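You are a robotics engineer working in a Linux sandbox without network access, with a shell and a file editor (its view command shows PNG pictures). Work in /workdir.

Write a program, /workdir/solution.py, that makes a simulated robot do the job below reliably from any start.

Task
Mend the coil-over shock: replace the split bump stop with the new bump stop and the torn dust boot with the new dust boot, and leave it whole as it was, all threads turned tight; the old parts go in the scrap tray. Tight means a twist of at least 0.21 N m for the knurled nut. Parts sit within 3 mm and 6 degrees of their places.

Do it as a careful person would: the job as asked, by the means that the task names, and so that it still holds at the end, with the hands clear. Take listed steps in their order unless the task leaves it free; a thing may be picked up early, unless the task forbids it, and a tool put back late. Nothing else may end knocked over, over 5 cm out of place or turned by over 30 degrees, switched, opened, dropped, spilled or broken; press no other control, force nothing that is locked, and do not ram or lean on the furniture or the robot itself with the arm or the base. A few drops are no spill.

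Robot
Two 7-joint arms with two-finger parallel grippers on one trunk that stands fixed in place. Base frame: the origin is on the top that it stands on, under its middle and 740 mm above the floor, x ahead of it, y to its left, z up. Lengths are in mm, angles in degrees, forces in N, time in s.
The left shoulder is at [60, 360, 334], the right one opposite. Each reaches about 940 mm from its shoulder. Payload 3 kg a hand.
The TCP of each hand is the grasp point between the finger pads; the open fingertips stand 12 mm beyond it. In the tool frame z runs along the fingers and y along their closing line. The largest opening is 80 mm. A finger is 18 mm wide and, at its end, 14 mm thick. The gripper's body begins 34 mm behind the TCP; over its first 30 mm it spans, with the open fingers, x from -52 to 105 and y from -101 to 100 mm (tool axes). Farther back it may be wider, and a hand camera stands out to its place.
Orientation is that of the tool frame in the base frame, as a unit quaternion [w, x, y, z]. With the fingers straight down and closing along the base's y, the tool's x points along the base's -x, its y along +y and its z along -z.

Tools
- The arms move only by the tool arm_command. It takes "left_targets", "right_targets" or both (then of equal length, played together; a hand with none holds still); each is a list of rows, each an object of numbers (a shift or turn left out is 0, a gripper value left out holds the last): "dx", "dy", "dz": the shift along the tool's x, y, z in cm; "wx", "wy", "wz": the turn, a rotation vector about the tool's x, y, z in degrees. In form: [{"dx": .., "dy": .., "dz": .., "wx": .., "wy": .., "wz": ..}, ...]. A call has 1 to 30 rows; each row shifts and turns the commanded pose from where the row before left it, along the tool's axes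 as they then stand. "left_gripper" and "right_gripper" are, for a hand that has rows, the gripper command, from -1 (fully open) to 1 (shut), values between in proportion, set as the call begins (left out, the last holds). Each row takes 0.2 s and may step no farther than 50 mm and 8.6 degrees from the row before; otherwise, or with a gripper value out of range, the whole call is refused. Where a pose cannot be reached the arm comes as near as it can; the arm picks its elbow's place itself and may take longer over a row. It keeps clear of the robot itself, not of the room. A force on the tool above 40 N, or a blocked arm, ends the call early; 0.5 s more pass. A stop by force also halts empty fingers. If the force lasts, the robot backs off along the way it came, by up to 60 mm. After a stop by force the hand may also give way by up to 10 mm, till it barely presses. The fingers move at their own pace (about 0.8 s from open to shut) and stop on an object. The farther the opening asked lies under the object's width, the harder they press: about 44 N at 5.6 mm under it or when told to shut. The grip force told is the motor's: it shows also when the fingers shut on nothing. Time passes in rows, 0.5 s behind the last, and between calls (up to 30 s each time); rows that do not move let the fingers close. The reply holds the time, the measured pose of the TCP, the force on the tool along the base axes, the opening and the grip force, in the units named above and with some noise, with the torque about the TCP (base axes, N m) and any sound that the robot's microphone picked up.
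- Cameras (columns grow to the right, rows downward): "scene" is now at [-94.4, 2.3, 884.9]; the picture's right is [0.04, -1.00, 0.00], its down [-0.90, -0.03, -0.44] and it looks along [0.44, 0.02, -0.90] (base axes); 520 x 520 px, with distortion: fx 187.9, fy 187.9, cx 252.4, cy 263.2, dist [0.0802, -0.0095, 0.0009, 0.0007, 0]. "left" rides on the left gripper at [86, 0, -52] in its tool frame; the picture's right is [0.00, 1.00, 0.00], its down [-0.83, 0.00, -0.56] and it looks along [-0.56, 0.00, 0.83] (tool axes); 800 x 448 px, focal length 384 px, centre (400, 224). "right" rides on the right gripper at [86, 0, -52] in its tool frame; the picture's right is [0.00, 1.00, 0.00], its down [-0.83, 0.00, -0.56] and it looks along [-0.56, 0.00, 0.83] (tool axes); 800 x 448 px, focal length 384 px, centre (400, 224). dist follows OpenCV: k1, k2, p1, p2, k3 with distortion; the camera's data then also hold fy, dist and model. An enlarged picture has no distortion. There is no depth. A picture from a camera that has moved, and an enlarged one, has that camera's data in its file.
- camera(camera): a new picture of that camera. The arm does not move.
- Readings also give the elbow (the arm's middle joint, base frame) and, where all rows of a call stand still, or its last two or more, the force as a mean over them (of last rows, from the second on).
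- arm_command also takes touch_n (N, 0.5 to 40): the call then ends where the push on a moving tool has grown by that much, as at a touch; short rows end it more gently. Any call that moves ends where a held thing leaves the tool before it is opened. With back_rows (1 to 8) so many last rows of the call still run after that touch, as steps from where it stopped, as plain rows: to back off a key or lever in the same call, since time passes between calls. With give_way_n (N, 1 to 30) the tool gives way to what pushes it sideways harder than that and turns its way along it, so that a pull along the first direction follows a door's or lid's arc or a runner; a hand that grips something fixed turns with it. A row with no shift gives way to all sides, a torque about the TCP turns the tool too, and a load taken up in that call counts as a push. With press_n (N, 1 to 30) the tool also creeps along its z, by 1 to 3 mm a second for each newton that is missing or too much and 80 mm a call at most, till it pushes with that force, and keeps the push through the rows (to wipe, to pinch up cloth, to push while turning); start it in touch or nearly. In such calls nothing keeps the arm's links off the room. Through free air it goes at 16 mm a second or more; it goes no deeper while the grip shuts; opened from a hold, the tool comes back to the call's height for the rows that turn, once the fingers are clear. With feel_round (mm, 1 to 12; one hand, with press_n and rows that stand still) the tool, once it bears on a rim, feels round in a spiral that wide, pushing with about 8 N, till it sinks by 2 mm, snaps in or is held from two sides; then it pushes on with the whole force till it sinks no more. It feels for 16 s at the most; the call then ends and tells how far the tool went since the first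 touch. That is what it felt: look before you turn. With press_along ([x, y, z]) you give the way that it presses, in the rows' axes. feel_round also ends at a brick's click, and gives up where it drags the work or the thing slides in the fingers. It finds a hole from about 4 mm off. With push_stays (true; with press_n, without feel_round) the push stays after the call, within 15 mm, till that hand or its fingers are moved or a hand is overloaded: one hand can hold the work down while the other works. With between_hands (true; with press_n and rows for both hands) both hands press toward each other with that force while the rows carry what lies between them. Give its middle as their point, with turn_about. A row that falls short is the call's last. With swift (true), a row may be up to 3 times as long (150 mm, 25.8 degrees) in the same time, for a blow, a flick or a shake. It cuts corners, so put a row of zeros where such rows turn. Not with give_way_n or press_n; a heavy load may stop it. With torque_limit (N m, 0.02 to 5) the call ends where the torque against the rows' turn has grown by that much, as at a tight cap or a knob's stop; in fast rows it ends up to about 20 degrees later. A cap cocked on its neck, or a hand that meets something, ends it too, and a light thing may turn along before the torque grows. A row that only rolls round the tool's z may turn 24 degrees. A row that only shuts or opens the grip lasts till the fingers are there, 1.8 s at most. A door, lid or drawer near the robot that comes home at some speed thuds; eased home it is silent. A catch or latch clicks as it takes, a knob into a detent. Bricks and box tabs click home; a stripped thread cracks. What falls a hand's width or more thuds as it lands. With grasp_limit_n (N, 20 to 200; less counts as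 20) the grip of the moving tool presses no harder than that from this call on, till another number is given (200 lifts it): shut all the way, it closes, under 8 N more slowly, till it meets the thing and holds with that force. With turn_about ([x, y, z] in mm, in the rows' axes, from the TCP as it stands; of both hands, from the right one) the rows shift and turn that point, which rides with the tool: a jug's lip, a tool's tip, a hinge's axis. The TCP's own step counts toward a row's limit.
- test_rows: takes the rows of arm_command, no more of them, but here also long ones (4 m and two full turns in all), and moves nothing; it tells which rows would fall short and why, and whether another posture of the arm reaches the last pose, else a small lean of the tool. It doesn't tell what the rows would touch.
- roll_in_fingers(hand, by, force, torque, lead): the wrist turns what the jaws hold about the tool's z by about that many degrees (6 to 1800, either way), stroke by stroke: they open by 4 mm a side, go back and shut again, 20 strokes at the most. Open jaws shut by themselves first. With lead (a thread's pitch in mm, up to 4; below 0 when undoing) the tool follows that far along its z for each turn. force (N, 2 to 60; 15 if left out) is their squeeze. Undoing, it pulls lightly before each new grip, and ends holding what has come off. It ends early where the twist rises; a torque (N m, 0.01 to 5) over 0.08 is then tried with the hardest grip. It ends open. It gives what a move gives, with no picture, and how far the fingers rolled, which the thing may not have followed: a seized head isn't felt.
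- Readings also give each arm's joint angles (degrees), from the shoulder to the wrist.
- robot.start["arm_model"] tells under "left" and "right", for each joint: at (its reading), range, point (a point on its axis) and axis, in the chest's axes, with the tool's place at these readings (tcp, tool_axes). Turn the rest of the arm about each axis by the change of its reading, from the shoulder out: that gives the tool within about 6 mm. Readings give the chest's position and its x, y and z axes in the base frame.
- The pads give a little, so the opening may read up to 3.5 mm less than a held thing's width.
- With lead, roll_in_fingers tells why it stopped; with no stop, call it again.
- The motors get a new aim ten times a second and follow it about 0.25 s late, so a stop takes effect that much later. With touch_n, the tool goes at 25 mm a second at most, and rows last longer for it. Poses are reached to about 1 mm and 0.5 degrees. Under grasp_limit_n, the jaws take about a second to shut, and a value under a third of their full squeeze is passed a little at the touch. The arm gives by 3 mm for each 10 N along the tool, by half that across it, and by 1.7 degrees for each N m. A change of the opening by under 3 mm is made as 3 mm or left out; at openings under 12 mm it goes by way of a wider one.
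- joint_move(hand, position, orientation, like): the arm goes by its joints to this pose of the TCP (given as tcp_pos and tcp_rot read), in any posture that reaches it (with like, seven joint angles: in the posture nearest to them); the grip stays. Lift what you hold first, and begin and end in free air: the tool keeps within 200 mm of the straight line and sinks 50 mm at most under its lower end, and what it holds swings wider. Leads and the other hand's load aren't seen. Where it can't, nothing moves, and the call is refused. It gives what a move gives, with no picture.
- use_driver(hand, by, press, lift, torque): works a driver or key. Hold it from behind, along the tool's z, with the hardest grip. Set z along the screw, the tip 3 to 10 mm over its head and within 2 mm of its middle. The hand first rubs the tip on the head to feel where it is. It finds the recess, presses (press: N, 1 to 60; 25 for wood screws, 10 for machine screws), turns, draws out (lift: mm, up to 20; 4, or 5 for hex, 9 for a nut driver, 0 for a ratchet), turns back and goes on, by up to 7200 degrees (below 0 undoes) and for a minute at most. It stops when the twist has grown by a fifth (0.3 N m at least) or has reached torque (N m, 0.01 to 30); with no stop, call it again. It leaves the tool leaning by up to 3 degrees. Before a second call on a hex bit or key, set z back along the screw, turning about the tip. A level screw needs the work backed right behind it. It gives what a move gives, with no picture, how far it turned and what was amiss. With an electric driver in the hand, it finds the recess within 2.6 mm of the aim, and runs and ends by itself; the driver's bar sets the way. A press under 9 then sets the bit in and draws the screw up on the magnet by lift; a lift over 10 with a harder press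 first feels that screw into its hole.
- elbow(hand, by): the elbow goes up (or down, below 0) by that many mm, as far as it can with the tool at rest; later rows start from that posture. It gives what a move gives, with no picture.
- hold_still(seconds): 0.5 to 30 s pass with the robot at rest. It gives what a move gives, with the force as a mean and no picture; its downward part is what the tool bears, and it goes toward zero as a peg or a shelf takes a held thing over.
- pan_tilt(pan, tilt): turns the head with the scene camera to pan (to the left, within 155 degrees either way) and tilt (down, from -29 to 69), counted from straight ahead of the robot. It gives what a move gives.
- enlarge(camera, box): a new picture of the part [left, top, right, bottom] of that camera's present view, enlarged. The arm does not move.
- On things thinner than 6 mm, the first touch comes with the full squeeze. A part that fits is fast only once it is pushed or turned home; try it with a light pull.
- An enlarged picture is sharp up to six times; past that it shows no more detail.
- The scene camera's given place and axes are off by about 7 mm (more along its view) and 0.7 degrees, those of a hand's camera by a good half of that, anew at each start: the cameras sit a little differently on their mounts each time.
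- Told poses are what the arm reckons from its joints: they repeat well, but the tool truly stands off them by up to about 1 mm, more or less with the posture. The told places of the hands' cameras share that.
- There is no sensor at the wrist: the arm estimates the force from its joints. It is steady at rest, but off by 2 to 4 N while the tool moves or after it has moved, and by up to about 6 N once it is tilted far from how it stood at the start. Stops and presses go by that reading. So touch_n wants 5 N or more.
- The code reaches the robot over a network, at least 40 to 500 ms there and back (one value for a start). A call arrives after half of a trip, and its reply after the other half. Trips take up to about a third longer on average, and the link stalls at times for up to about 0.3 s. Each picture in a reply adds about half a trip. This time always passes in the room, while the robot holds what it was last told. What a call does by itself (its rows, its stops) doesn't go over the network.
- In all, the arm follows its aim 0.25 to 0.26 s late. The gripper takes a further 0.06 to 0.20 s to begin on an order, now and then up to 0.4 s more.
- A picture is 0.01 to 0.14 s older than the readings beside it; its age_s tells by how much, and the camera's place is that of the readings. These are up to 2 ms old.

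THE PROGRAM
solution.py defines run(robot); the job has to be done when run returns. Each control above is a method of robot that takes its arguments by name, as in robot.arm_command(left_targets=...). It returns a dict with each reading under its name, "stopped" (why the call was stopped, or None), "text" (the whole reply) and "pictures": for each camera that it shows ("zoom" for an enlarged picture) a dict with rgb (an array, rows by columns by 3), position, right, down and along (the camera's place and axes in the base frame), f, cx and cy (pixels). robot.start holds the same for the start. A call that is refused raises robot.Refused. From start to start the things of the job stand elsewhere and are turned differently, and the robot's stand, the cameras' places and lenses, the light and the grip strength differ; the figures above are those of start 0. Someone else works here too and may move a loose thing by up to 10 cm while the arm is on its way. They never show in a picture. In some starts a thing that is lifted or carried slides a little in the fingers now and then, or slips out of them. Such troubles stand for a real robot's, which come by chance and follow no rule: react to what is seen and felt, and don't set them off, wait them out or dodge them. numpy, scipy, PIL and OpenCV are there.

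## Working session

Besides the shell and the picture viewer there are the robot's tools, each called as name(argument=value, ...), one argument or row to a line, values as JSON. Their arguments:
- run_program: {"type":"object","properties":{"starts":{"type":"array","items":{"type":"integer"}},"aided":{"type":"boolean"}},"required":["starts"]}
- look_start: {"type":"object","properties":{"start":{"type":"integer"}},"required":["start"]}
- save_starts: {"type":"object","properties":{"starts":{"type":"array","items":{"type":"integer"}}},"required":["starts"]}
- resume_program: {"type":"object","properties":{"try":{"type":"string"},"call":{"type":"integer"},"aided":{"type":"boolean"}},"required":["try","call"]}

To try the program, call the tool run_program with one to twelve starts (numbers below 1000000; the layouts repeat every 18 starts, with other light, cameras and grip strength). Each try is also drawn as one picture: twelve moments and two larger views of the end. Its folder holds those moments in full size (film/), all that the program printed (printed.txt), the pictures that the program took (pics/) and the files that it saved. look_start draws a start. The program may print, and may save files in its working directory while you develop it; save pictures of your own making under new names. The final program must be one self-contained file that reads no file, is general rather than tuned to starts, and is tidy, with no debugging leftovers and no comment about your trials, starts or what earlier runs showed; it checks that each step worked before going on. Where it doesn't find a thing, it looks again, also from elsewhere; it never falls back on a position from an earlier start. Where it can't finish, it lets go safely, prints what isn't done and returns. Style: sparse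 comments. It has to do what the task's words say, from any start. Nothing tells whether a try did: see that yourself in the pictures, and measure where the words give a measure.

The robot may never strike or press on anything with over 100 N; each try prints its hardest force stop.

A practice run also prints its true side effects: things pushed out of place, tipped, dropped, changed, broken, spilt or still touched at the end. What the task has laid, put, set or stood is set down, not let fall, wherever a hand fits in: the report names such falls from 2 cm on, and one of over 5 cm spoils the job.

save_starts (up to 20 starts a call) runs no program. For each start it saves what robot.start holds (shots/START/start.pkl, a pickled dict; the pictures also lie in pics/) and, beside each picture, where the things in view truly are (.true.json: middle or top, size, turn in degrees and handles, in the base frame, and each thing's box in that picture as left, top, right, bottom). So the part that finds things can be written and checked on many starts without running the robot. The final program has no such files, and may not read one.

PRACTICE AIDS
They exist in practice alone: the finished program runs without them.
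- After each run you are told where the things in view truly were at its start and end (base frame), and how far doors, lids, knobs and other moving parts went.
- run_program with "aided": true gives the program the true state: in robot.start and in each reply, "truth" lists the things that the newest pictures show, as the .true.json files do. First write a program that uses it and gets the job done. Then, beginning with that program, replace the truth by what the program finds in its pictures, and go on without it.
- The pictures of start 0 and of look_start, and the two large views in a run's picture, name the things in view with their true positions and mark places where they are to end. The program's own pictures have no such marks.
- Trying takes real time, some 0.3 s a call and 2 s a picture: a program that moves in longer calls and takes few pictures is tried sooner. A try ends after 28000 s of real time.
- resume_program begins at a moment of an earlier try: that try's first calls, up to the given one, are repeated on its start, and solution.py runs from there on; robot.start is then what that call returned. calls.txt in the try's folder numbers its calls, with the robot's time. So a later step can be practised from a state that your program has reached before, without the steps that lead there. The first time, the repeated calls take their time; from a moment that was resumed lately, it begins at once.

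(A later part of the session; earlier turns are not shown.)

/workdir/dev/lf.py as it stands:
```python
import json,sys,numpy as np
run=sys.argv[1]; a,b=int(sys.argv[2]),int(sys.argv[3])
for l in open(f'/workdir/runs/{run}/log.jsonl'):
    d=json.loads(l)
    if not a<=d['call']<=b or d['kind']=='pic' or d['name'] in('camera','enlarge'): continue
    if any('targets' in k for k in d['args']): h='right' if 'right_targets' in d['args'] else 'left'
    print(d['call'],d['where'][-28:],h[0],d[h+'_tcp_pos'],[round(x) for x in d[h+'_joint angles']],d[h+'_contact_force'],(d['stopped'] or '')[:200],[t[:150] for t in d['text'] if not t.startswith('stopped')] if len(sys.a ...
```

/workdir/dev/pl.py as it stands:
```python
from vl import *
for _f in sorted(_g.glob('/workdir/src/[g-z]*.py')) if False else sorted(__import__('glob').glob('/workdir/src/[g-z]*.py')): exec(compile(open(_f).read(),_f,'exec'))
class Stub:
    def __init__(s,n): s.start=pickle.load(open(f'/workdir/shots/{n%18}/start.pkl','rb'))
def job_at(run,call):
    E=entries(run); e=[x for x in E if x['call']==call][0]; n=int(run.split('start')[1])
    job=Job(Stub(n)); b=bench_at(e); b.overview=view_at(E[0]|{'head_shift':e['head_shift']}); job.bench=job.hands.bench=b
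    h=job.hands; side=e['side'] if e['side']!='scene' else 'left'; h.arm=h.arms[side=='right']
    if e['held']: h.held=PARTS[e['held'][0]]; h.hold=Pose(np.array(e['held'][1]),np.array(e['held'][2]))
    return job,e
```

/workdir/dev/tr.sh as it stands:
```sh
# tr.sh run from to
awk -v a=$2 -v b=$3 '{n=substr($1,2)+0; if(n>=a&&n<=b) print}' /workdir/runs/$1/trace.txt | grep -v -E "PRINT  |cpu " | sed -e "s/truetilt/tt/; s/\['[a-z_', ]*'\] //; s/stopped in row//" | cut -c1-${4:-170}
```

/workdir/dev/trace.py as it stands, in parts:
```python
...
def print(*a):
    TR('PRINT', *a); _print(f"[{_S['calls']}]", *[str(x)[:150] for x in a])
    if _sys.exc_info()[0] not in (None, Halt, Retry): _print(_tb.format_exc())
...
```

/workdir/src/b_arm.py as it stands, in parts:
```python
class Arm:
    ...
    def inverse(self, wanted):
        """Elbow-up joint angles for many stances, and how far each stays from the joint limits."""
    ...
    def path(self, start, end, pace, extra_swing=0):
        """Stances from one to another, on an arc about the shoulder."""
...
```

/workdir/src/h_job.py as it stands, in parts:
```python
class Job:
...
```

```bash
cd /workdir; sh dev/tr.sh 037_start29 228 310 190 | grep -v "choose_grip [^n]\|choose_grip new dust" | head -70; python3 dev/lf.py 037_start29 240 247 | cut -c1-150
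```

```text
[228 401s]   hold split bump stop w 31.2 [-2.17, -0.72, 2.67] lean 42.39 at [338.0, 261.1, 130.0] tilt 13 err [-1.0, 0.1, 1.0] tt 12
[229 401s]   see spring top cap 0.72 OK at [525.0, 235.4, 10.5] tilt 0 err [0.0, 0.4, -0.5] tt 0
[229 401s]   see torn dust boot 0.73 OK at [379.8, 322.3, 47.6] tilt 0 err [-1.2, 0.3, -0.4] tt 0
[229 401s]   tray True [342.42, 288.59, 0.28] 81.61 [344.0, 288.0, 4.0] -98.0
[231 403s]   hold split bump stop w 31.2 [-1.71, -1.03, 2.91] lean 42.25 at [338.0, 261.8, 42.0] tilt 13 err [-1.0, -0.2, 1.0] tt 13
[232 406s] stop:  13 (left hand): the force on the tool changed by as muc | scrap/set_down/lower/move
[235 409s]   see split bump stop 0.63 OK at [338.3, 258.5, 17.1] tilt 0 err [-0.7, -0.5, 0.1] tt 0
[235 409s] ===== fit the new bump stop
[235 409s] pick_up new bump stop
[235 409s]   choose_grip new bump stop left [424.85, 142.97, 13.31, -20.73, 2.0] room 14.52 open 54
[239 417s]   see new bump stop 0.66 OK at [426.0, 143.5, 13.0] tilt 0 err [-0.0, -0.5, -0.0] tt 0
[239 417s]   see spring top cap 0.66 OK at [525.9, 236.2, 10.4] tilt 0 err [0.9, 1.2, -0.6] tt 0
[239 417s]   choose_grip new bump stop left [425.99, 143.52, 13.74, -20.59, -5.0] room 15.51 open 54
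[242 422s]   see new bump stop 0.68 OK at [425.7, 143.4, 13.0] tilt 0 err [-0.3, -0.6, 0.0] tt 0
[242 422s]   see spring top cap 0.67 OK at [525.6, 236.2, 10.6] tilt 0 err [0.6, 1.2, -0.4] tt 0
[242 422s]   choose_grip new bump stop left [425.66, 143.4, 13.74, -20.63, -5.0] room 15.27 open 54
[244 430s] stop:  16 (left hand): the arm was blocked (forearm on somethi | pick_up/close_on/lower/move
[245 431s] stop:  3 (left hand): the arm was blocked (forearm on somethin | pick_up/close_on/lower/move
[245 431s] PRINT Trying again to fit the new bump stop: the fingers met something
[247 441s] ===== fit the new bump stop
[247 441s] find new bump stop
[248 441s]   see new bump stop 0.65 OK at [425.0, 143.6, 13.0] tilt 0 err [-1.0, -0.4, -0.0] tt 0
[248 441s] pick_up new bump stop
[248 441s]   choose_grip new bump stop left [424.99, 143.64, 13.74, -20.65, -5.0] room 15.12 open 54
[251 446s]   see new bump stop 0.62 OK at [425.2, 143.7, 13.0] tilt 0 err [-0.8, -0.3, -0.0] tt 0
[251 446s]   see spring top cap 0.65 OK at [524.8, 236.0, 10.4] tilt 0 err [-0.2, 1.0, -0.6] tt 0
[251 446s]   choose_grip new bump stop left [425.19, 143.68, 13.74, -20.63, -5.0] room 15.25 open 54
[254 450s]   see new bump stop 0.69 OK at [425.2, 143.2, 12.9] tilt 0 err [-0.8, -0.8, -0.1] tt 0
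[254 450s]   see spring top cap 0.68 OK at [525.1, 235.8, 10.6] tilt 0 err [0.1, 0.8, -0.4] tt 0
[254 450s]   choose_grip new bump stop left [425.23, 143.21, 13.74, -20.68, -5.0] room 14.93 open 54
[256 457s] stop:  16 (left hand): the arm was blocked; the commanded pose | pick_up/close_on/lower/move
[257 458s] stop:  3 (left hand): the arm was blocked (forearm on somethin | pick_up/close_on/lower/move
[257 458s] PRINT Trying again to fit the new bump stop: the fingers met something
[259 468s] ===== fit the new bump stop
[259 468s] find new bump stop
[260 468s]   see new bump stop 0.64 OK at [424.9, 143.6, 13.0] tilt 0 err [-1.1, -0.4, -0.0] tt 0
[260 468s] pick_up new bump stop
[260 468s]   choose_grip new bump stop left [424.94, 143.57, 13.74, -20.66, -5.0] room 15.05 open 54
[263 473s]   see new bump stop 0.62 OK at [424.9, 143.6, 13.0] tilt 0 err [-1.1, -0.4, -0.0] tt 0
[263 473s]   see spring top cap 0.64 OK at [524.5, 235.7, 10.4] tilt 0 err [-0.5, 0.7, -0.6] tt 0
[263 473s]   choose_grip new bump stop left [424.89, 143.57, 13.74, -20.66, -5.0] room 15.03 open 54
[266 478s]   see new bump stop 0.68 OK at [426.2, 142.7, 13.0] tilt 0 err [0.2, -1.3, -0.0] tt 0
[266 478s]   see spring top cap 0.66 OK at [526.2, 235.4, 10.6] tilt 0 err [1.2, 0.4, -0.4] tt 0
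[266 478s]   choose_grip new bump stop left [426.21, 142.72, 13.74, -20.67, -5.0] room 15.05 open 54
[268 487s] stop:  16 (left hand): the arm was blocked (forearm on somethi | pick_up/close_on/lower/move
[269 488s] stop:  3 (left hand): the arm was blocked (forearm on somethin | pick_up/close_on/lower/move
[269 488s] PRINT Trying again to fit the new bump stop: the fingers met something
[271 498s] ===== fit the new bump stop
[271 498s] find new bump stop
[272 498s]   see new bump stop 0.63 OK at [425.0, 143.7, 13.0] tilt 0 err [-1.0, -0.3, -0.0] tt 0
[272 498s] pick_up new bump stop
[272 498s]   choose_grip new bump stop left [425.03, 143.69, 13.74, -20.64, -5.0] room 15.17 open 54
[275 503s]   see new bump stop 0.61 OK at [425.5, 143.7, 13.0] tilt 0 err [-0.5, -0.3, -0.0] tt 0
[275 503s]   see spring top cap 0.65 OK at [525.2, 235.8, 10.4] tilt 0 err [0.2, 0.8, -0.6] tt 0
[275 503s]   choose_grip new bump stop left [425.52, 143.74, 13.74, -20.6, -5.0] room 15.45 open 54
[278 509s]   see new bump stop 0.69 OK at [425.5, 143.4, 13.0] tilt 0 err [-0.5, -0.6, -0.0] tt 0
[278 509s]   see spring top cap 0.68 OK at [525.3, 236.0, 10.6] tilt 0 err [0.3, 1.0, -0.4] tt 0
[278 509s]   choose_grip new bump stop left [425.47, 143.4, 13.74, -20.64, -5.0] room 15.18 open 54
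[280 517s] stop:  18 (left hand): the arm was blocked; the commanded pose | pick_up/close_on/lower/move
[282 519s]   hold new bump stop w 26.8 [0.1, -0.96, 2.89] lean -5.32 at [425.5, 142.0, 13.5] tilt 0 err [0.5, -0.0, 0.5] tt 0
[284 521s]   hold new bump stop w 26.7 [-0.4, -0.68, 2.77] lean -5.24 at [425.0, 142.3, 38.6] tilt 0 err [-0.0, -0.7, 0.6] tt 0
[284 521s] put_on new bump stop
[284 521s] set_down new bump stop
[284 521s]   choose_spot new bump stop left [538.92, 386.17, 15.73, -16.96, -5.24] room 38.87 open 43
[288 526s]   hold new bump stop w 26.6 [-0.07, -0.98, 3.09] lean -5.21 at [539.5, 385.4, 122.6] tilt 5 err [0.5, -0.6, 0.6] tt 5
[289 526s]   see spring top cap 0.62 OK at [524.7, 234.8, 10.4] tilt 0 err [-0.3, -0.2, -0.6] tt 0
[294 530s]   hold new bump stop w 26.6 [1.98, -0.88, 2.13] lean -5.79 at [536.5, 385.2, 36.0] tilt 0 err [-1.5, 0.2, 1.0] tt 0
[295 534s] stop:  14 (left hand): the force on the tool changed by as muc | put_on/line_up/set_aside/set_down/lower/move
[301 539s]   see new bump stop 0.69 OK at [538.1, 384.6, 12.9] tilt 0 err [-0.9, -0.4, -0.1] tt 0
[301 539s] pick_up new bump stop
240 pick_up/travel/go/move l [425.4, 142.8, 214.6] [36, -12, -5, 153, -4, 34, 13] [1.1, 0.9, 0.5]  
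241 pick_up/go/move l [425.7, 143.1, 66.1] [37, 14, -5, 154, 2, 8, 10] [0.6, -0.3, 1.6]  
243 pick_up/close_on/go/move l [425.7, 143.4, 45.8] [36, 18, -4, 153, 2, 4, 9] [1.0, 0.3, -0.3]  
244 pick_up/close_on/lower/move l [426.1, 143.0, 23.1] [35, 22, -3, 152, 2, 1, 9] [0.1, 1.1, 1.7] stopped in row 16 (left hand): the arm was blocked (
245 pick_up/close_on/lower/move l [427.1, 142.4, 23.9] [35, 22, -3, 152, 2, 0, 9] [-0.3, 1.0, 1.6] stopped in row 3 (left hand): the arm was blocked (
246 back_off/grip l [427.1, 142.4, 24.0] [35, 22, -3, 152, 2, 0, 9] [-0.3, 1.0, 1.6]  
247 back_off/move l [426.9, 142.1, 226.7] [36, -14, -6, 152, -4, 36, 14] [-0.1, 0.0, 0.1]  
```

```bash
cd /workdir/dev; cat > /tmp/t.py <<'P'
import sys; sys.path.insert(0,'/workdir/dev')
from pl import *
import json,glob
job=Job(Stub(29)); a=job.hands.arms[0]; print(a.limits)
print(a.inverse(np.array([[425.66, 143.4, 13.74, -20.63, -5.0],[425.66, 143.4, 23, -20.63, -5.0]])))
rows=[]
for r in glob.glob('/workdir/runs/0[23]*_start*/log.jsonl'):
    for l in open(r):
        d=json.loads(l)
        if d['kind']=='call' and d.get('left_joint angles'):
            for h in 'left','right':
                if h+'_targets' in d['args']:
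                    rows.append((*d[h+'_joint angles'],'blocked' in (d['stopped'] or ''),r[14:25],d['call'],(d['stopped'] or '')[25:90]))
J=np.array([r[:7] for r in rows]); print(J.min(0),J.max(0))
print([ (r[8],r[9],np.round(r[:7]).tolist(),r[10]) for r in rows if r[7]])
print([(r[8],r[9],np.round(r[3:7]).tolist()) for r in rows if r[5]<9 and not r[7]][:60])
P
python3 /tmp/t.py; sh tr.sh 037_start30 0 700 150 | grep -v "choose_grip\|see \|hold\|changed by" | tail -62 | tr '\n' '|' | cut -c1-3500
```

```text
[[-164.  164.]
 [ -99.   99.]
 [-164.  164.]
 [   6.  174.]
 [-164.  164.]
 [ -33.  179.]
 [-209.  119.]]
(array([[ 32.66,  24.3 ,  -2.15, 150.91,  -2.94,  -0.12,  13.05],
       [ 32.49,  22.42,  -2.08, 151.5 ,  -3.4 ,   1.18,  13.36]]), array([23.09, 22.5 ]))
[-142.5  -83.8 -150.    22.2 -145.2  -14.1 -200.7] [146.2  84.3 154.1 173.9 100.  127.4 119.4]
[('037_start29', 244, [35.0, 22.0, -3.0, 152.0, 2.0, 1.0, 9.0], 'and): the arm was blocked (forearm on something outside); the com'), ('037_start29', 245, [35.0, 22.0, -3.0, 152.0, 2.0, 0.0, 9.0], 'nd): the arm was blocked (forearm on something outside); the comm'), ('037_start29', 256, [34.0, 23.0, -3.0, 151.0, 2.0, 1.0, 10.0], 'and): the arm was blocked; the commanded pose is now the measured'), ('037_start29', 257, [35.0, 23.0, -3.0, 151.0, 2.0, 1.0, 10.0], 'nd): the arm was blocked (forearm on something outside); the comm'), ('037_start29', 268, [34.0, 23.0, -3.0, 151.0, 1.0, 1.0, 10.0], 'and): the arm was blocked (forearm on something outside); the com'), ('037_start29', 269, [34.0, 23.0, -3.0, 151.0, 1.0, 1.0, 10.0], 'nd): the arm was blocked (forearm on something outside); the comm'), ('037_start29', 280, [34.0, 24.0, -3.0, 151.0, -1.0, 0.0, 11.0], 'and): the arm was blocked; the commanded pose is now the measured')]
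[('029_start4/', 108, [157.0, -23.0, 8.0, -53.0]), ('029_start4/', 110, [155.0, -26.0, 5.0, -50.0]), ('029_start4/', 111, [155.0, -26.0, 5.0, -50.0]), ('025_start8/', 88, [158.0, -15.0, 6.0, -59.0]), ('025_start8/', 90, [157.0, -17.0, 3.0, -57.0]), ('025_start8/', 91, [157.0, -17.0, 3.0, -57.0]), ('025_start8/', 296, [158.0, -20.0, 7.0, -56.0]), ('025_start8/', 297, [156.0, -22.0, 3.0, -53.0]), ('025_start8/', 298, [156.0, -22.0, 3.0, -53.0]), ('025_start8/', 300, [158.0, -20.0, 7.0, -56.0]), ('034_start19', 113, [158.0, -30.0, 7.0, -98.0]), ('034_start19', 115, [156.0, -35.0, 4.0, -93.0]), ('034_start19', 117, [156.0, -36.0, 4.0, -93.0]), ('034_start19', 178, [165.0, -2.0, 6.0, -99.0]), ('034_start19', 179, [164.0, -2.0, 1.0, -95.0]), ('034_start19', 180, [164.0, -2.0, 1.0, -95.0]), ('034_start19', 191, [167.0, -0.0, 8.0, -74.0]), ('034_start19', 192, [167.0, -0.0, 8.0, -74.0]), ('034_start19', 323, [159.0, -9.0, 6.0, -113.0]), ('034_start19', 324, [157.0, -11.0, 2.0, -112.0]), ('034_start19', 325, [157.0, -11.0, 2.0, -112.0]), ('034_start19', 327, [159.0, -10.0, 6.0, -113.0]), ('034_start25', 110, [156.0, -29.0, 9.0, -48.0]), ('034_start25', 112, [154.0, -34.0, 5.0, -44.0]), ('034_start25', 113, [154.0, -34.0, 5.0, -44.0]), ('034_start25', 369, [158.0, 8.0, 6.0, -75.0]), ('034_start25', 370, [156.0, 11.0, 3.0, -78.0]), ('034_start25', 371, [156.0, 11.0, 3.0, -78.0]), ('034_start25', 373, [158.0, 9.0, 7.0, -77.0]), ('034_start25', 386, [156.0, 21.0, 8.0, -175.0]), ('034_start25', 387, [153.0, 25.0, 3.0, -179.0]), ('034_start25', 388, [153.0, 25.0, 3.0, -179.0]), ('034_start25', 390, [155.0, 21.0, 6.0, -176.0]), ('026_start8/', 110, [158.0, -12.0, 7.0, -62.0]), ('026_start8/', 112, [157.0, -14.0, 2.0, -59.0]), ('026_start8/', 113, [157.0, -14.0, 2.0, -59.0]), ('034_start22',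 110, [156.0, -29.0, 8.0, -48.0]), ('034_start22', 112, [155.0, -33.0, 5.0, -45.0]), ('034_start22', 113, [155.0, -33.0, 5.0, -45.0]), ('034_start22', 275, [122.0, -0.0, 6.0, -54.0]), ('034_start22', 277, [122.0, -1.0, 4.0, -54.0]), ('034_start22', 278, [122.0, -1.0, 4.0, -54.0]), ('037_start28', 107, [157.0, -6.0, 7.0, -66.0]), ('037_start28', 109, [156.0, -7.0, 3.0, -65.0]), ('037_start28', 110, [156.0, -7.0, 3.0, -65.0]), ('037_start28', 221, [88.0, -39.0, 8.0, -144.0]), ('037_start28', 225, [79.0, -45.0, -1.0, -123.0]), ('037_start28', 227, [77.0, -45.0, -2.0, -122.0]), ('037_start28', 228, [74.0, -45.0, -2.0, -121.0]), ('037_start28', 229, [74.0, -45.0, -2.0, -121.0]), ('037_start28', 231, [78.0, -42.0, -2.0, -125.0]), ('037_start28', 329, [156.0, 22.0, 8.0, -86.0]), ('037_start28', 330, [155.0, 24.0, 4.0, -88.0]), ('037_start28', 331, [154.0, 24.0, 5.0, -88.0]), ('037_start28', 333, [156.0, 20.0, 9.0, -85.0]), ('025_start10', 88, [158.0, -18.0, 6.0, -56.0]), ('025_start10', 90, [156.0, -18.0, 3.0, -57.0]), ('025_start10', 91, [156.0, -18.0, 3.0, -57.0]), ('025_start10', 288, [158.0, -7.0, 6.0, -65.0]), ('025_start10', 289, [157.0, -8.0, 2.0, -64.0])]
[141 272s] inspect coil spring|[172 325s] set_down coil spring|[172 325s]   choose_spot coil spring left [390.77, -49.16, 96.29, -111.0, 0.34] room 57.34 open 69|[183 340s] ===== put the torn dust boot in the scrap tray|[183 340s] take_off torn dust boot|[184 342s] inspect torn dust boot|[195 365s] set_down torn dust boot|[195 365s]   choose_tray_spot torn dust boot left [402.76, 351.9, 76.55, -111.34, 42.8] room 11.53 open 55|[200 371s]   tray True [387.55, 398.12, 0.12] 74.67 [387.0, 397.0, 4.0] -105.0|[206 380s] ===== put the split bump stop in the scrap tray|[206 380s] take_off split bump stop|[207 382s] inspect split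 bump stop|[216 400s] set_down split bump stop|[216 400s]   choose_tray_spot split bump stop left [380.8, 458.17, 25.77, -113.32, 16.94] room 8.48 open 43|[222 412s]   tray True [387.62, 397.64, 0.23] 74.77 [387.0, 397.0, 4.0] -105.0|[229 422s] ===== fit the new bump stop|[229 422s] pick_up new bump stop|[242 446s] put_on new bump stop|[250 468s] stop:  5 (left hand): it sank and bears again, or is held from | put_on/feel_in|[252 473s] inspect new bump stop|[254 476s] ===== fit the new dust boot|[254 476s] pick_up new dust boot|[276 508s] put_on new dust boot|[284 528s] stop:  28 (left hand): the held thing left the tool; the comma | put_on/move|[288 539s] inspect new dust boot|[290 542s] ===== fit the coil spring|[290 542s] pick_up coil spring|[301 558s] put_on coil spring|[312 587s] inspect coil spring|[314 588s] ===== fit the spring top cap|[314 588s] pick_up spring top cap|[324 606s] put_on spring top cap|[334 625s] inspect spring top cap|[336 626s] ===== screw the knurled nut tight|[336 626s] pick_up knurled nut|[347 652s] screw_on knurled nut|[351 659s] set_down knurled nut|[351 659s]   choose_spot knurled nut left [359.24, -64.94, 13.11, 45.39, 0.7] room 27.04 open 41|[361 672s] pick_up knurled nut|[373 690s] screw_on knurled nut|[373 690s] set_down knurled nut|[373 690s]   choose_spot knurled nut left [359.06, -65.14, 15.3, 45.39, -1.32] room 30.22 open 41|[391 712s] pick_up knurled nut|[403 730s] screw_on knurled nut|[403 730s] set_down knurled nut|[403 730s]   choose_spot knurled nut left [358.09, -65.97, 15.39, 45.39, -1.66] room 31.56 open 41|[420 750s] pick_up knurled nut|[432 770s] screw_on knurled nut|[432 770s] set_down knurled nut|[432 770s]   choose_spot knurled nut left [358.25, -66.04, 15.22, 45.39, -2.25] room 32.27 open 41|[449 790s] pick_up knurled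 nut|[461 810s] screw_on knurled nut|[461 810s] set_down knurled nut|[461 810s]   choose_spot knurled nut left [358.28, -66.1, 16.04, 45.39, -1.67] room 31.84 open 41|[477 828s] pick_up knurled nut|[489 846s] screw_on knurled nut|[502 866s] tighten (np.float64(-233.68000120929838), np.float64(56.31999879070161))|[598 1057s] inspect knurled nut|[602 1062s]   tray True [385.51, 400.75, 0.07] 75.11 [387.0, 397.0, 4.0] -105.0|[608 1062s] ===== check that the torn dust boot is in the scrap tray|[608 1062s] ===== check that the split bump stop is in the scrap tray|[608 1062s] PRINT Done: the shock has its new bump stop and dust boot, and the old ones are in the scrap tray.|
```

```bash
cd /workdir; ls; wc -l src/*; cat src/a_head.py src/b_arm.py
```

```text
dev
pics
runs
shots
solution.py
src
start0
   91 src/a_head.py
  164 src/b_arm.py
   82 src/c_plan.py
  139 src/d_parts.py
   99 src/d_z_models.py
  200 src/e_view.py
  191 src/f_bench.py
  179 src/g_hands.py
  471 src/h_job.py
 1616 total
"""Renews the bump stop and the dust boot of a coil-over shock.

Lengths are in mm and angles in degrees. A hand's stance is five numbers: its TCP, its heading
(the way from the fingers to the wrist, seen from above) and its lean (0 is fingers straight down).
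"""
from copy import copy
from dataclasses import dataclass, replace
from functools import partial
from typing import NamedTuple

import cv2
import numpy as np
from scipy.spatial.transform import Rotation

UP = np.array([0.0, 0.0, 1.0])


class Halt(Exception):
    """The job cannot go on."""


class Retry(Exception):
    """This attempt at a step failed and the hand is free to make another."""


def turn(vector):
    return Rotation.from_rotvec(np.radians(vector)).as_matrix()


def attitude(heading, lean):
    heading, lean = np.broadcast_arrays(heading, lean)
    yaw = turn(np.multiply.outer(heading, UP))
    pitch = turn(np.multiply.outer(lean, [0.0, 1.0, 0.0]))
    return yaw @ pitch @ np.diag([-1.0, 1.0, -1.0])


def at(xy, z):
    return np.array([xy[0], xy[1], z], float)


def stances(tcps, headings, leans):
    return np.stack(np.broadcast_arrays(*np.moveaxis(tcps, -1, 0), headings, leans), -1).astype(float)


def first(items):
    return items[0]


def length(vector):
    return np.linalg.norm(vector, axis=-1)


def bearing(vector):
    vector = np.asarray(vector)
    return np.degrees(np.arctan2(vector[..., 1], vector[..., 0]))


def wrap(angle):
    return (angle + 180) % 360 - 180


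def circle(angles):
    """Outward and forward unit vectors on a level circle."""
    c, s = np.cos(angles), np.sin(angles)
    return np.stack([c, s, 0 * c], -1), np.stack([-s, c, 0 * c], -1)


def ring(radius, z, count):
    return radius * circle(np.linspace(0, 2 * np.pi, count, endpoint=False))[0] + z * UP


def rectangle(x, y, z):
    return np.array([[x, y, z], [-x, y, z], [-x, -y, z], [x, -y, z]], float)


def lattice(step, *reaches):
    """Shifts up to these reaches along each axis."""
    lines = [step * np.arange(-int(reach / step), int(reach / step) + 1) for reach in reaches]
    return np.stack(np.meshgrid(*lines), -1).reshape(-1, len(reaches))


def solve(misses, values, doubt, weights, spread):
    """Robust least squares that holds each value near zero as far as its doubt asks."""
    slopes = np.stack([misses(values + 0.01 * unit) - misses(values) for unit in np.eye(len(values))], 1) / 0.01
    for _ in range(5):
        now = misses(values)
        weighted = slopes.T * weights / (1 + (now / spread) ** 2) ** 2 / 4
        values = values - np.linalg.solve(weighted @ slopes + np.diag(doubt ** -2), weighted @ now + values / doubt ** 2)
    return values


class Arm:
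    """One arm: its kinematics, its commanded pose and its moves."""

    def __init__(self, robot, side):
        self.robot, self.side = robot, side
        self.sign = 1 if side == "left" else -1
        model, chest = robot.start["arm_model"][side], np.array(robot.start["chest position"])
        self.zero, self.limits = np.array(model["at"]), np.array(model["range"])
        self.pivots, self.axes = np.array(model["point"]) + chest, np.array(model["axis"])
        self.zero_tcp, self.zero_tool = np.array(model["tcp"]) + chest, np.array(model["tool_axes"]).T
        self.shoulder = self.pivots[0, :2]
        self.lens, self.shock = np.zeros(6), None
        self.in_the_way, self.balked = [], []
        self.note(robot.start)
        self.aim, self.aim_tool = self.tcp, self.tool
        self.heading, self.lean = float(bearing(-self.tool[:, 0])), 0.0

    @property
    def stance(self):
        return stances(self.aim, self.heading, self.lean)

    def note(self, reply):
        w, x, y, z = reply[self.side + "_tcp_rot"]
        self.tool = Rotation.from_quat([x, y, z, w]).as_matrix()
        self.tcp = np.array(reply[self.side + "_tcp_pos"], float)
        self.twist = reply[self.side + "_moment"][2]
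        self.width = reply[self.side + "_width"]
        self.joints = np.array(reply[self.side + "_joint angles"], float)
        return reply["stopped"] or ""

    def forward(self, joints):
        rot, shift = np.tile(np.eye(3), (len(joints), 1, 1)), np.zeros((len(joints), 3))
        pivots, axes = [], []
        for i, (pivot, axis) in enumerate(zip(self.pivots, self.axes)):
            pivots.append(rot @ pivot + shift)
            axes.append(rot @ axis)
            rot = rot @ turn(np.outer(joints[:, i] - self.zero[i], axis))
            shift = pivots[-1] - rot @ pivot
        return rot @ self.zero_tcp + shift, rot @ self.zero_tool, np.stack(pivots, 1), np.stack(axes, 1)

    def inverse(self, wanted):
        """Elbow-up joint angles for many stances, and how far each stays from the joint limits."""
        tcps, headings, leans = wanted[:, :3], wanted[:, 3], wanted[:, 4]
        azimuth = bearing(tcps[:, :2] - self.shoulder)
        joints = np.tile([0.0, 20, 0, 115, 0, 80, 0], (len(tcps), 1))
        joints[:, 0], joints[:, 6] = -self.sign * azimuth, self.sign * (headings - azimuth)
        tools, (low, high) = attitude(headings, leans), self.limits.T
        for step in range(22):
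            tcp, tool, pivots, axes = self.forward(joints)
            spin = Rotation.from_matrix(tools @ tool.transpose(0, 2, 1)).as_rotvec()
            error = np.hstack([(tcps - tcp) / 300, spin])
            jac = np.concatenate([np.cross(axes, tcp[:, None] - pivots) / 300, axes], 2).transpose(0, 2, 1)
            ease = -0.3 * ((2 * joints - low - high) / (high - low)) ** 7
            ease[:, 2] -= 0.3 * np.radians(joints[:, 2])
            ease *= step < 17
            rest = error[..., None] - jac @ ease[..., None]
            solved = np.linalg.solve(jac @ jac.transpose(0, 2, 1) + 1e-3 * np.eye(6), rest)
            change = np.degrees((jac.transpose(0, 2, 1) @ solved)[..., 0] + ease)
            change /= np.maximum(1, np.abs(change).max(1, keepdims=True) / 25)
            joints = np.clip(joints + change, low, high)
        spare = np.minimum(joints - low, high - joints).min(1)
        return joints, np.where(length(error) < 0.005, spare, -1)

    def headings(self, xy, step=10):
        """The headings that the wrist can take over a place."""
        return bearing(xy[:2] - self.shoulder) + self.sign * np.arange(-190, 101, step)

    def path(self, start, end, pace, extra_swing=0):
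        """Stances from one to another, on an arc about the shoulder."""
        ends = np.array([start, end])
        offsets = ends[:, :2] - self.shoulder
        ends[:, 0], ends[:, 1] = length(offsets), np.radians(bearing(offsets))
        change = ends[1] - ends[0]
        way = length(change[:3] * [1, ends[:, 0].max(), 1])
        count = int(max(way / pace, (length(change[3:]) + extra_swing) / 8)) + 1
        steps = np.r_[0.5 + np.arange(count), count] if count > 3 else 1 + np.arange(count)
        path = ends[0] + np.outer(steps / count, change)
        path[:, :2] = self.shoulder + path[:, :1] * np.c_[np.cos(path[:, 1]), np.sin(path[:, 1])]
        return path

    def command(self, rows, opening=None, **options):
        if opening is not None:
            options[self.side + "_gripper"] = float(np.clip(1 - opening / 40, -1, 1))
        rows = [{key: float(value) for key, value in row.items()} for row in rows]
        return self.note(self.robot.arm_command(**{self.side + "_targets": rows}, **options))

    def move(self, goal, pace=45, **options):
        """Goes to a stance or to a bare TCP; returns why the arm stopped short, or an empty string."""
        end = np.r_[goal, self.stance[len(goal):]]
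        askew = Rotation.from_matrix(self.aim_tool @ attitude(self.heading, self.lean).T).as_rotvec(degrees=True)
        path = self.path(self.stance, end, pace, length(askew))
        tools = turn(np.linspace(askew, 0, len(path) + 1)[1:]) @ attitude(path[:, 3], path[:, 4])
        rows, tcp, tool = [], self.aim, self.aim_tool
        for next_tcp, next_tool in zip(path[:, :3], tools):
            spin = Rotation.from_matrix(tool.T @ next_tool).as_rotvec(degrees=True)
            rows.append(dict(zip(("dx", "dy", "dz", "wx", "wy", "wz"), np.r_[tool.T @ (next_tcp - tcp) / 10, spin])))
            tcp, tool = next_tcp, next_tool
        for start in range(0, len(rows), 30):
            stopped = self.command(rows[start:start + 30], **options)
            if stopped:
                break
        if stopped:
            nearest = np.argmin(length(path[:, :3] - self.tcp) + 100 * length(tools - self.tool).sum(1))
            self.heading, self.lean = path[nearest, 3:]
            if "row's line" in stopped and length(end[:2] - self.aim[:2]) < 2:
                self.aim, self.aim_tool = at(end, self.tcp[2]), tool
            else:
                self.adopt(1)
        else:
            self.aim, self.aim_tool, self.heading, self.lean = tcp, tool, *end[3:]
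            if length(self.tcp - tcp) > 1.5:
                self.note(self.robot.hold_still(seconds=0.5))
            self.adopt(0.35 if length(self.tcp - tcp) < 1.5 else 1)
        return stopped

    def adopt(self, share):
        """Rows count from the commanded pose, which the arm does not tell: keep it near the measured one."""
        spin = Rotation.from_matrix(self.tool @ self.aim_tool.T).as_rotvec(degrees=True)
        self.aim = self.aim + share * (self.tcp - self.aim)
        self.aim_tool = turn(share * spin) @ self.aim_tool

    def roll(self, angle, lead=0.0, pace=24, **options):
        """Turns the upright hand about the vertical, rising by lead a turn; a positive angle undoes a thread."""
        count = int(abs(angle) / pace) + 1
        stopped = self.command([{"wz": -angle / count, "dz": -lead * angle / count / 3600}] * count, **options)
        if stopped:
            angle = np.sign(angle) * ((np.sign(angle) * (bearing(-self.tool[:, 0]) - self.heading) + 20) % 360 - 20)
        self.heading += angle
        self.aim, self.aim_tool = self.aim + UP * lead * angle / 360, turn(UP * angle) @ self.aim_tool
        if stopped or "press_n" in options:
            self.adopt(1)
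        return stopped

    def tug(self):
        """Pulls lightly upward; tells whether the hand rose freely, and goes back if it did not."""
        before = self.tcp[2]
        self.command([{"dz": -0.15}] * 2)
        if self.tcp[2] - before > 2:
            self.aim = self.aim + 3 * UP
            return True
        self.command([{"dz": 0.3}])
        return False

    def feel_in(self, force):
        """Presses down and feels round till what is held sinks."""
        self.command([{"dx": 0}] * 5, press_n=force, feel_round=2, press_along=(-self.tool[2]).tolist())
        self.adopt(1)

    def grip(self, opening, **options):
        self.command([{"dx": 0}], opening, **options)

    def pinch(self, opening):
        """Closes on something soft, again if need be, till the jaws come to rest close to this opening."""
        for _ in range(6):
            self.grip(opening + 10)
            self.grip(opening + 0.5, grasp_limit_n=20)
            widths = []
            for _ in range(4):
                self.note(self.robot.hold_still(seconds=0.5))
                widths.append(self.width)
            if np.abs(np.array(widths[1:]) - opening).max() < 0.9:
                return
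```

```bash
cd /workdir; cat src/c_plan.py src/d_parts.py
```

```text
@dataclass
class Block:
    """An upright obstacle: a box with rounded edges whose near face may slope back."""
    centre: np.ndarray
    top: float
    half: tuple = (0, 0)
    radius: float = 0
    yaw: float = 0
    slope: float = 0

    def distance(self, points):
        local = (points - at(self.centre, 0)) @ turn(UP * self.yaw)
        x, y, z = np.moveaxis(local, -1, 0)
        front = (self.slope * z - x - self.half[0]) / np.hypot(1, self.slope)
        along, across = np.maximum(front, x - self.half[0]), np.abs(y) - self.half[1]
        side = np.hypot(np.maximum(along, 0), np.maximum(across, 0)) + np.minimum(np.maximum(along, across), 0)
        side, above = side - self.radius, z - self.top
        return np.hypot(np.maximum(side, 0), np.maximum(above, 0)) + np.minimum(np.maximum(side, above), 0)


ROBOT_BLOCKS = [
    Block(np.array([0, 0]), 75, radius=52),
    Block(np.array([10, 0]), 112, half=(66, 30)),
    Block(np.array([-50, 0]), 900, half=(75, 35)),
    Block(np.array([25, 360]), 420, half=(30, 10), radius=90),
    Block(np.array([25, -360]), 420, half=(30, 10), radius=90),
]


def box_points(*spans):
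    """Points on the faces of a box."""
    lines = [np.linspace(a, b, int(abs(b - a) / 17) + 2) for a, b in spans]
    points = np.stack(np.meshgrid(*lines), -1).reshape(-1, 3)
    return points[np.any([np.isin(points[:, i], span) for i, span in enumerate(spans)], 0)]


def finger_points(opening):
    """The corners of the two fingers, in the tool frame."""
    section = (0, 11), (14, 11), (0, -8), (18, -8), (28, -22), (36, -36)
    return np.array([[[x, side * (opening / 2 + y), z] for x in (-9, 9) for y, z in section] for side in (-1, 1)])


def jaw_points(opening):
    """The fingers and the gap that their tips close over."""
    return np.vstack([*finger_points(opening), lattice(1, 1, 6, 0) * (9, opening / 13, 0) + (0, 0, 11)])


PALM = np.vstack([
    box_points((-18, 18), (-101, 101), (-37, -38)), box_points((-29, 29), (-101, 101), (-75, -105)),
    box_points((-52, -28), (-15, 15), (-48, -84)), box_points((76, 113), (-22, 22), (-53, -87)),
    np.linspace((28, 0, -90), (85, 0, -70), 5), ring(50, -105, 12), ring(72, -120, 12), ring(72, -160, 12),
])


def link_points(pivots):
    """Centres of balls of 65 mm radius that cover an arm from its elbow to its wrist."""
    elbow, wrist, flange = pivots[:, 3], pivots[:, 5], pivots[:, 6]
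    return np.stack([elbow + s * (wrist - elbow) for s in np.linspace(0, 1, 6)] + [(wrist + flange) / 2], 1)


def depth(points, lean):
    """How far below the TCP these points of the tool frame reach at a lean."""
    return -(points @ attitude(0, lean)[2]).min()


def clearance(arm, wanted, points, blocks):
    """For each stance, the least room round the hand's points and the wrist; very low where out of reach."""
    joints, spare = arm.inverse(wanted)
    tcps = wanted[:, :3]
    points = tcps[:, None] + np.vstack([points, PALM]) @ attitude(wanted[:, 3], wanted[:, 4]).transpose(0, 2, 1)
    links = link_points(arm.forward(joints)[2])
    room = np.minimum(4 * points[:, -len(PALM):, 2].min(1), links[..., 2].min(1) - 65)
    for block in blocks + ROBOT_BLOCKS:
        near = block.distance(tcps) < 260
        if near.any():
            room[near] = np.minimum(room[near], block.distance(points[near]).min(1))
        room = np.minimum(room, block.distance(links[:, 3:]).min(1) - 65)
    for ball in arm.in_the_way:
        room = np.minimum(room, np.minimum(length(points - ball).min(1), length(links - ball).min(1) - 95) - 110)
    return np.where(spare > 6, np.minimum(room, 2 * spare), -100)


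@dataclass
class Pose:
    """Where a thing's foot is and how it is turned; its own z is its axis."""
    foot: np.ndarray
    frame: np.ndarray

    @classmethod
    def upright(cls, foot, yaw=0.0):
        return cls(np.array(foot, float), turn(UP * yaw))

    @property
    def axis(self):
        return self.frame[:, 2]

    @property
    def tilt(self):
        return np.degrees(np.arccos(np.clip(self.axis[2], -1, 1)))

    @property
    def yaw(self):
        return bearing(self.frame[:, 0])

    def point(self, height):
        return self.foot + height * self.axis

    def outward(self, points):
        return points @ self.frame.T + self.foot

    def inward(self, points):
        return (points - self.foot) @ np.linalg.inv(self.frame).T

    def moved(self, shift, rotation=np.eye(3), about=np.zeros(3)):
        return Pose(rotation @ (self.foot - about) + about + shift, rotation @ self.frame)

    def flipped(self, height):
        return Pose(self.point(height), self.frame * (-1, 1, -1))


class Lathe:
    """A solid of revolution, given by the corners (radius, height) of its section."""
    yaws, spin = (0,), 0.01

    def __init__(self, *corners):
        self.corners = np.array(corners, float)
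        self.section = np.zeros((800, 200), np.uint8)
        cv2.fillPoly(self.section, [np.round(self.corners * 4).astype(np.int32)], 1)
        self.section = cv2.erode(self.section, np.ones((3, 3)))

    def contains(self, points):
        rows = np.clip(np.round(points[..., 2] * 4), 0, 799).astype(int)
        columns = np.minimum(np.round(length(points[..., :2]) * 4), 199).astype(int)
        return (self.section[rows, columns] > 0) & (points[..., 2] > 0)

    def likenesses(self, pose):
        """Poses that are easily mistaken for this one."""
        return [pose.flipped(self.corners[:, 1].max())]

    def edges(self, eye):
        """Points and tangents of the rims and of the outline as seen from the eye."""
        points, tangents = [], []
        for (r, z), (next_r, next_z) in zip(self.corners, np.roll(self.corners, -1, 0)):
            out, forward = circle(np.linspace(0, 2 * np.pi, int(16 + 1.5 * r) * (r > 0), endpoint=False))
            points.append(r * out + z * UP)
            tangents.append(forward)
            if abs(next_z - z) < 2:
                continue
            flare = (next_r - r) / (next_z - z)
            cosine = (r + flare * (eye[2] - z)) / (length(eye[:2]) + 1e-6)
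            if abs(cosine) < 1:
                count = int(abs(next_z - z) / 2)
                heights = (np.arange(count)[:, None] + 0.5) / count * (next_z - z)
                for out in circle(np.arctan2(eye[1], eye[0]) + np.array([-1, 1]) * np.arccos(cosine))[0]:
                    points.append(r * out + z * UP + heights * (flare * out + UP))
                    tangents.append(np.tile(flare * out + UP, (count, 1)))
        return np.vstack(points), np.vstack(tangents)


class Coil:
    """A right-handed wire helix, given by its height after so many turns."""
    yaws, spin = range(0, 360, 30), 20

    def __init__(self, radius, wire, turns, heights):
        self.radius, self.wire, self.turns, self.heights = radius, wire, turns, heights
        self.corners = np.array([[radius + wire, heights[0] - wire], [radius + wire, heights[-1] + wire]])

    def contains(self, points):
        turns = bearing(points)[..., None] / 360 % 1 + np.arange(self.turns[-1])
        rise = np.abs(points[..., 2:] - np.interp(turns, self.turns, self.heights, right=-99)).min(-1)
        return np.hypot(length(points[..., :2]) - self.radius, rise) < self.wire - 0.4

    def likenesses(self, pose):
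        pitch = (self.heights[2] - self.heights[1]) / (self.turns[2] - self.turns[1])
        angles = range(-200, 201, 40) if pose.tilt > 20 else ()
        return [pose.moved(pose.axis * pitch * angle / 360, turn(pose.axis * angle), pose.foot) for angle in angles if angle]

    def edges(self, eye):
        turns = np.arange(0, self.turns[-1], 0.025)
        out, _ = circle(2 * np.pi * turns)
        middle = self.radius * out + np.outer(np.interp(turns, self.turns, self.heights), UP)
        tangents = np.gradient(middle, axis=0)
        side = np.cross(tangents, middle - eye)
        side *= self.wire / length(side)[:, None]
        return np.vstack([middle + side, middle - side]), np.vstack([tangents, tangents])


class Frame:
    """Straight edges round closed outlines, with a solid box under them."""

    def __init__(self, *outlines, spacing=4, box=(0, 0, 0)):
        self.box = np.array(box) - 0.5
        points, tangents = [], []
        for outline in map(np.array, outlines):
            for start, end in zip(outline, np.roll(outline, -1, 0)):
                count = max(1, int(length(end - start) / spacing))
                points.append(start + np.outer((np.arange(count) + 0.5) / count, end - start))
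                tangents.append(np.tile(end - start, (count, 1)))
        self.points, self.tangents = np.vstack(points), np.vstack(tangents)

    def contains(self, points):
        return (np.abs(points) < self.box).all(-1)

    def edges(self, eye):
        return self.points, self.tangents


class Group:
    """Shapes on one axis, each at its height."""

    def __init__(self, *members, filling):
        self.members, self.filling = members, filling

    def contains(self, points):
        return np.any([shape.contains(points - z * UP) for shape, z in self.members + ((self.filling, 0),)], 0)

    def edges(self, eye):
        found = [(shape.edges(eye - z * UP), z) for shape, z in self.members]
        return np.vstack([points + z * UP for (points, _), z in found]), np.vstack([tangents for (_, tangents), _ in found])
```

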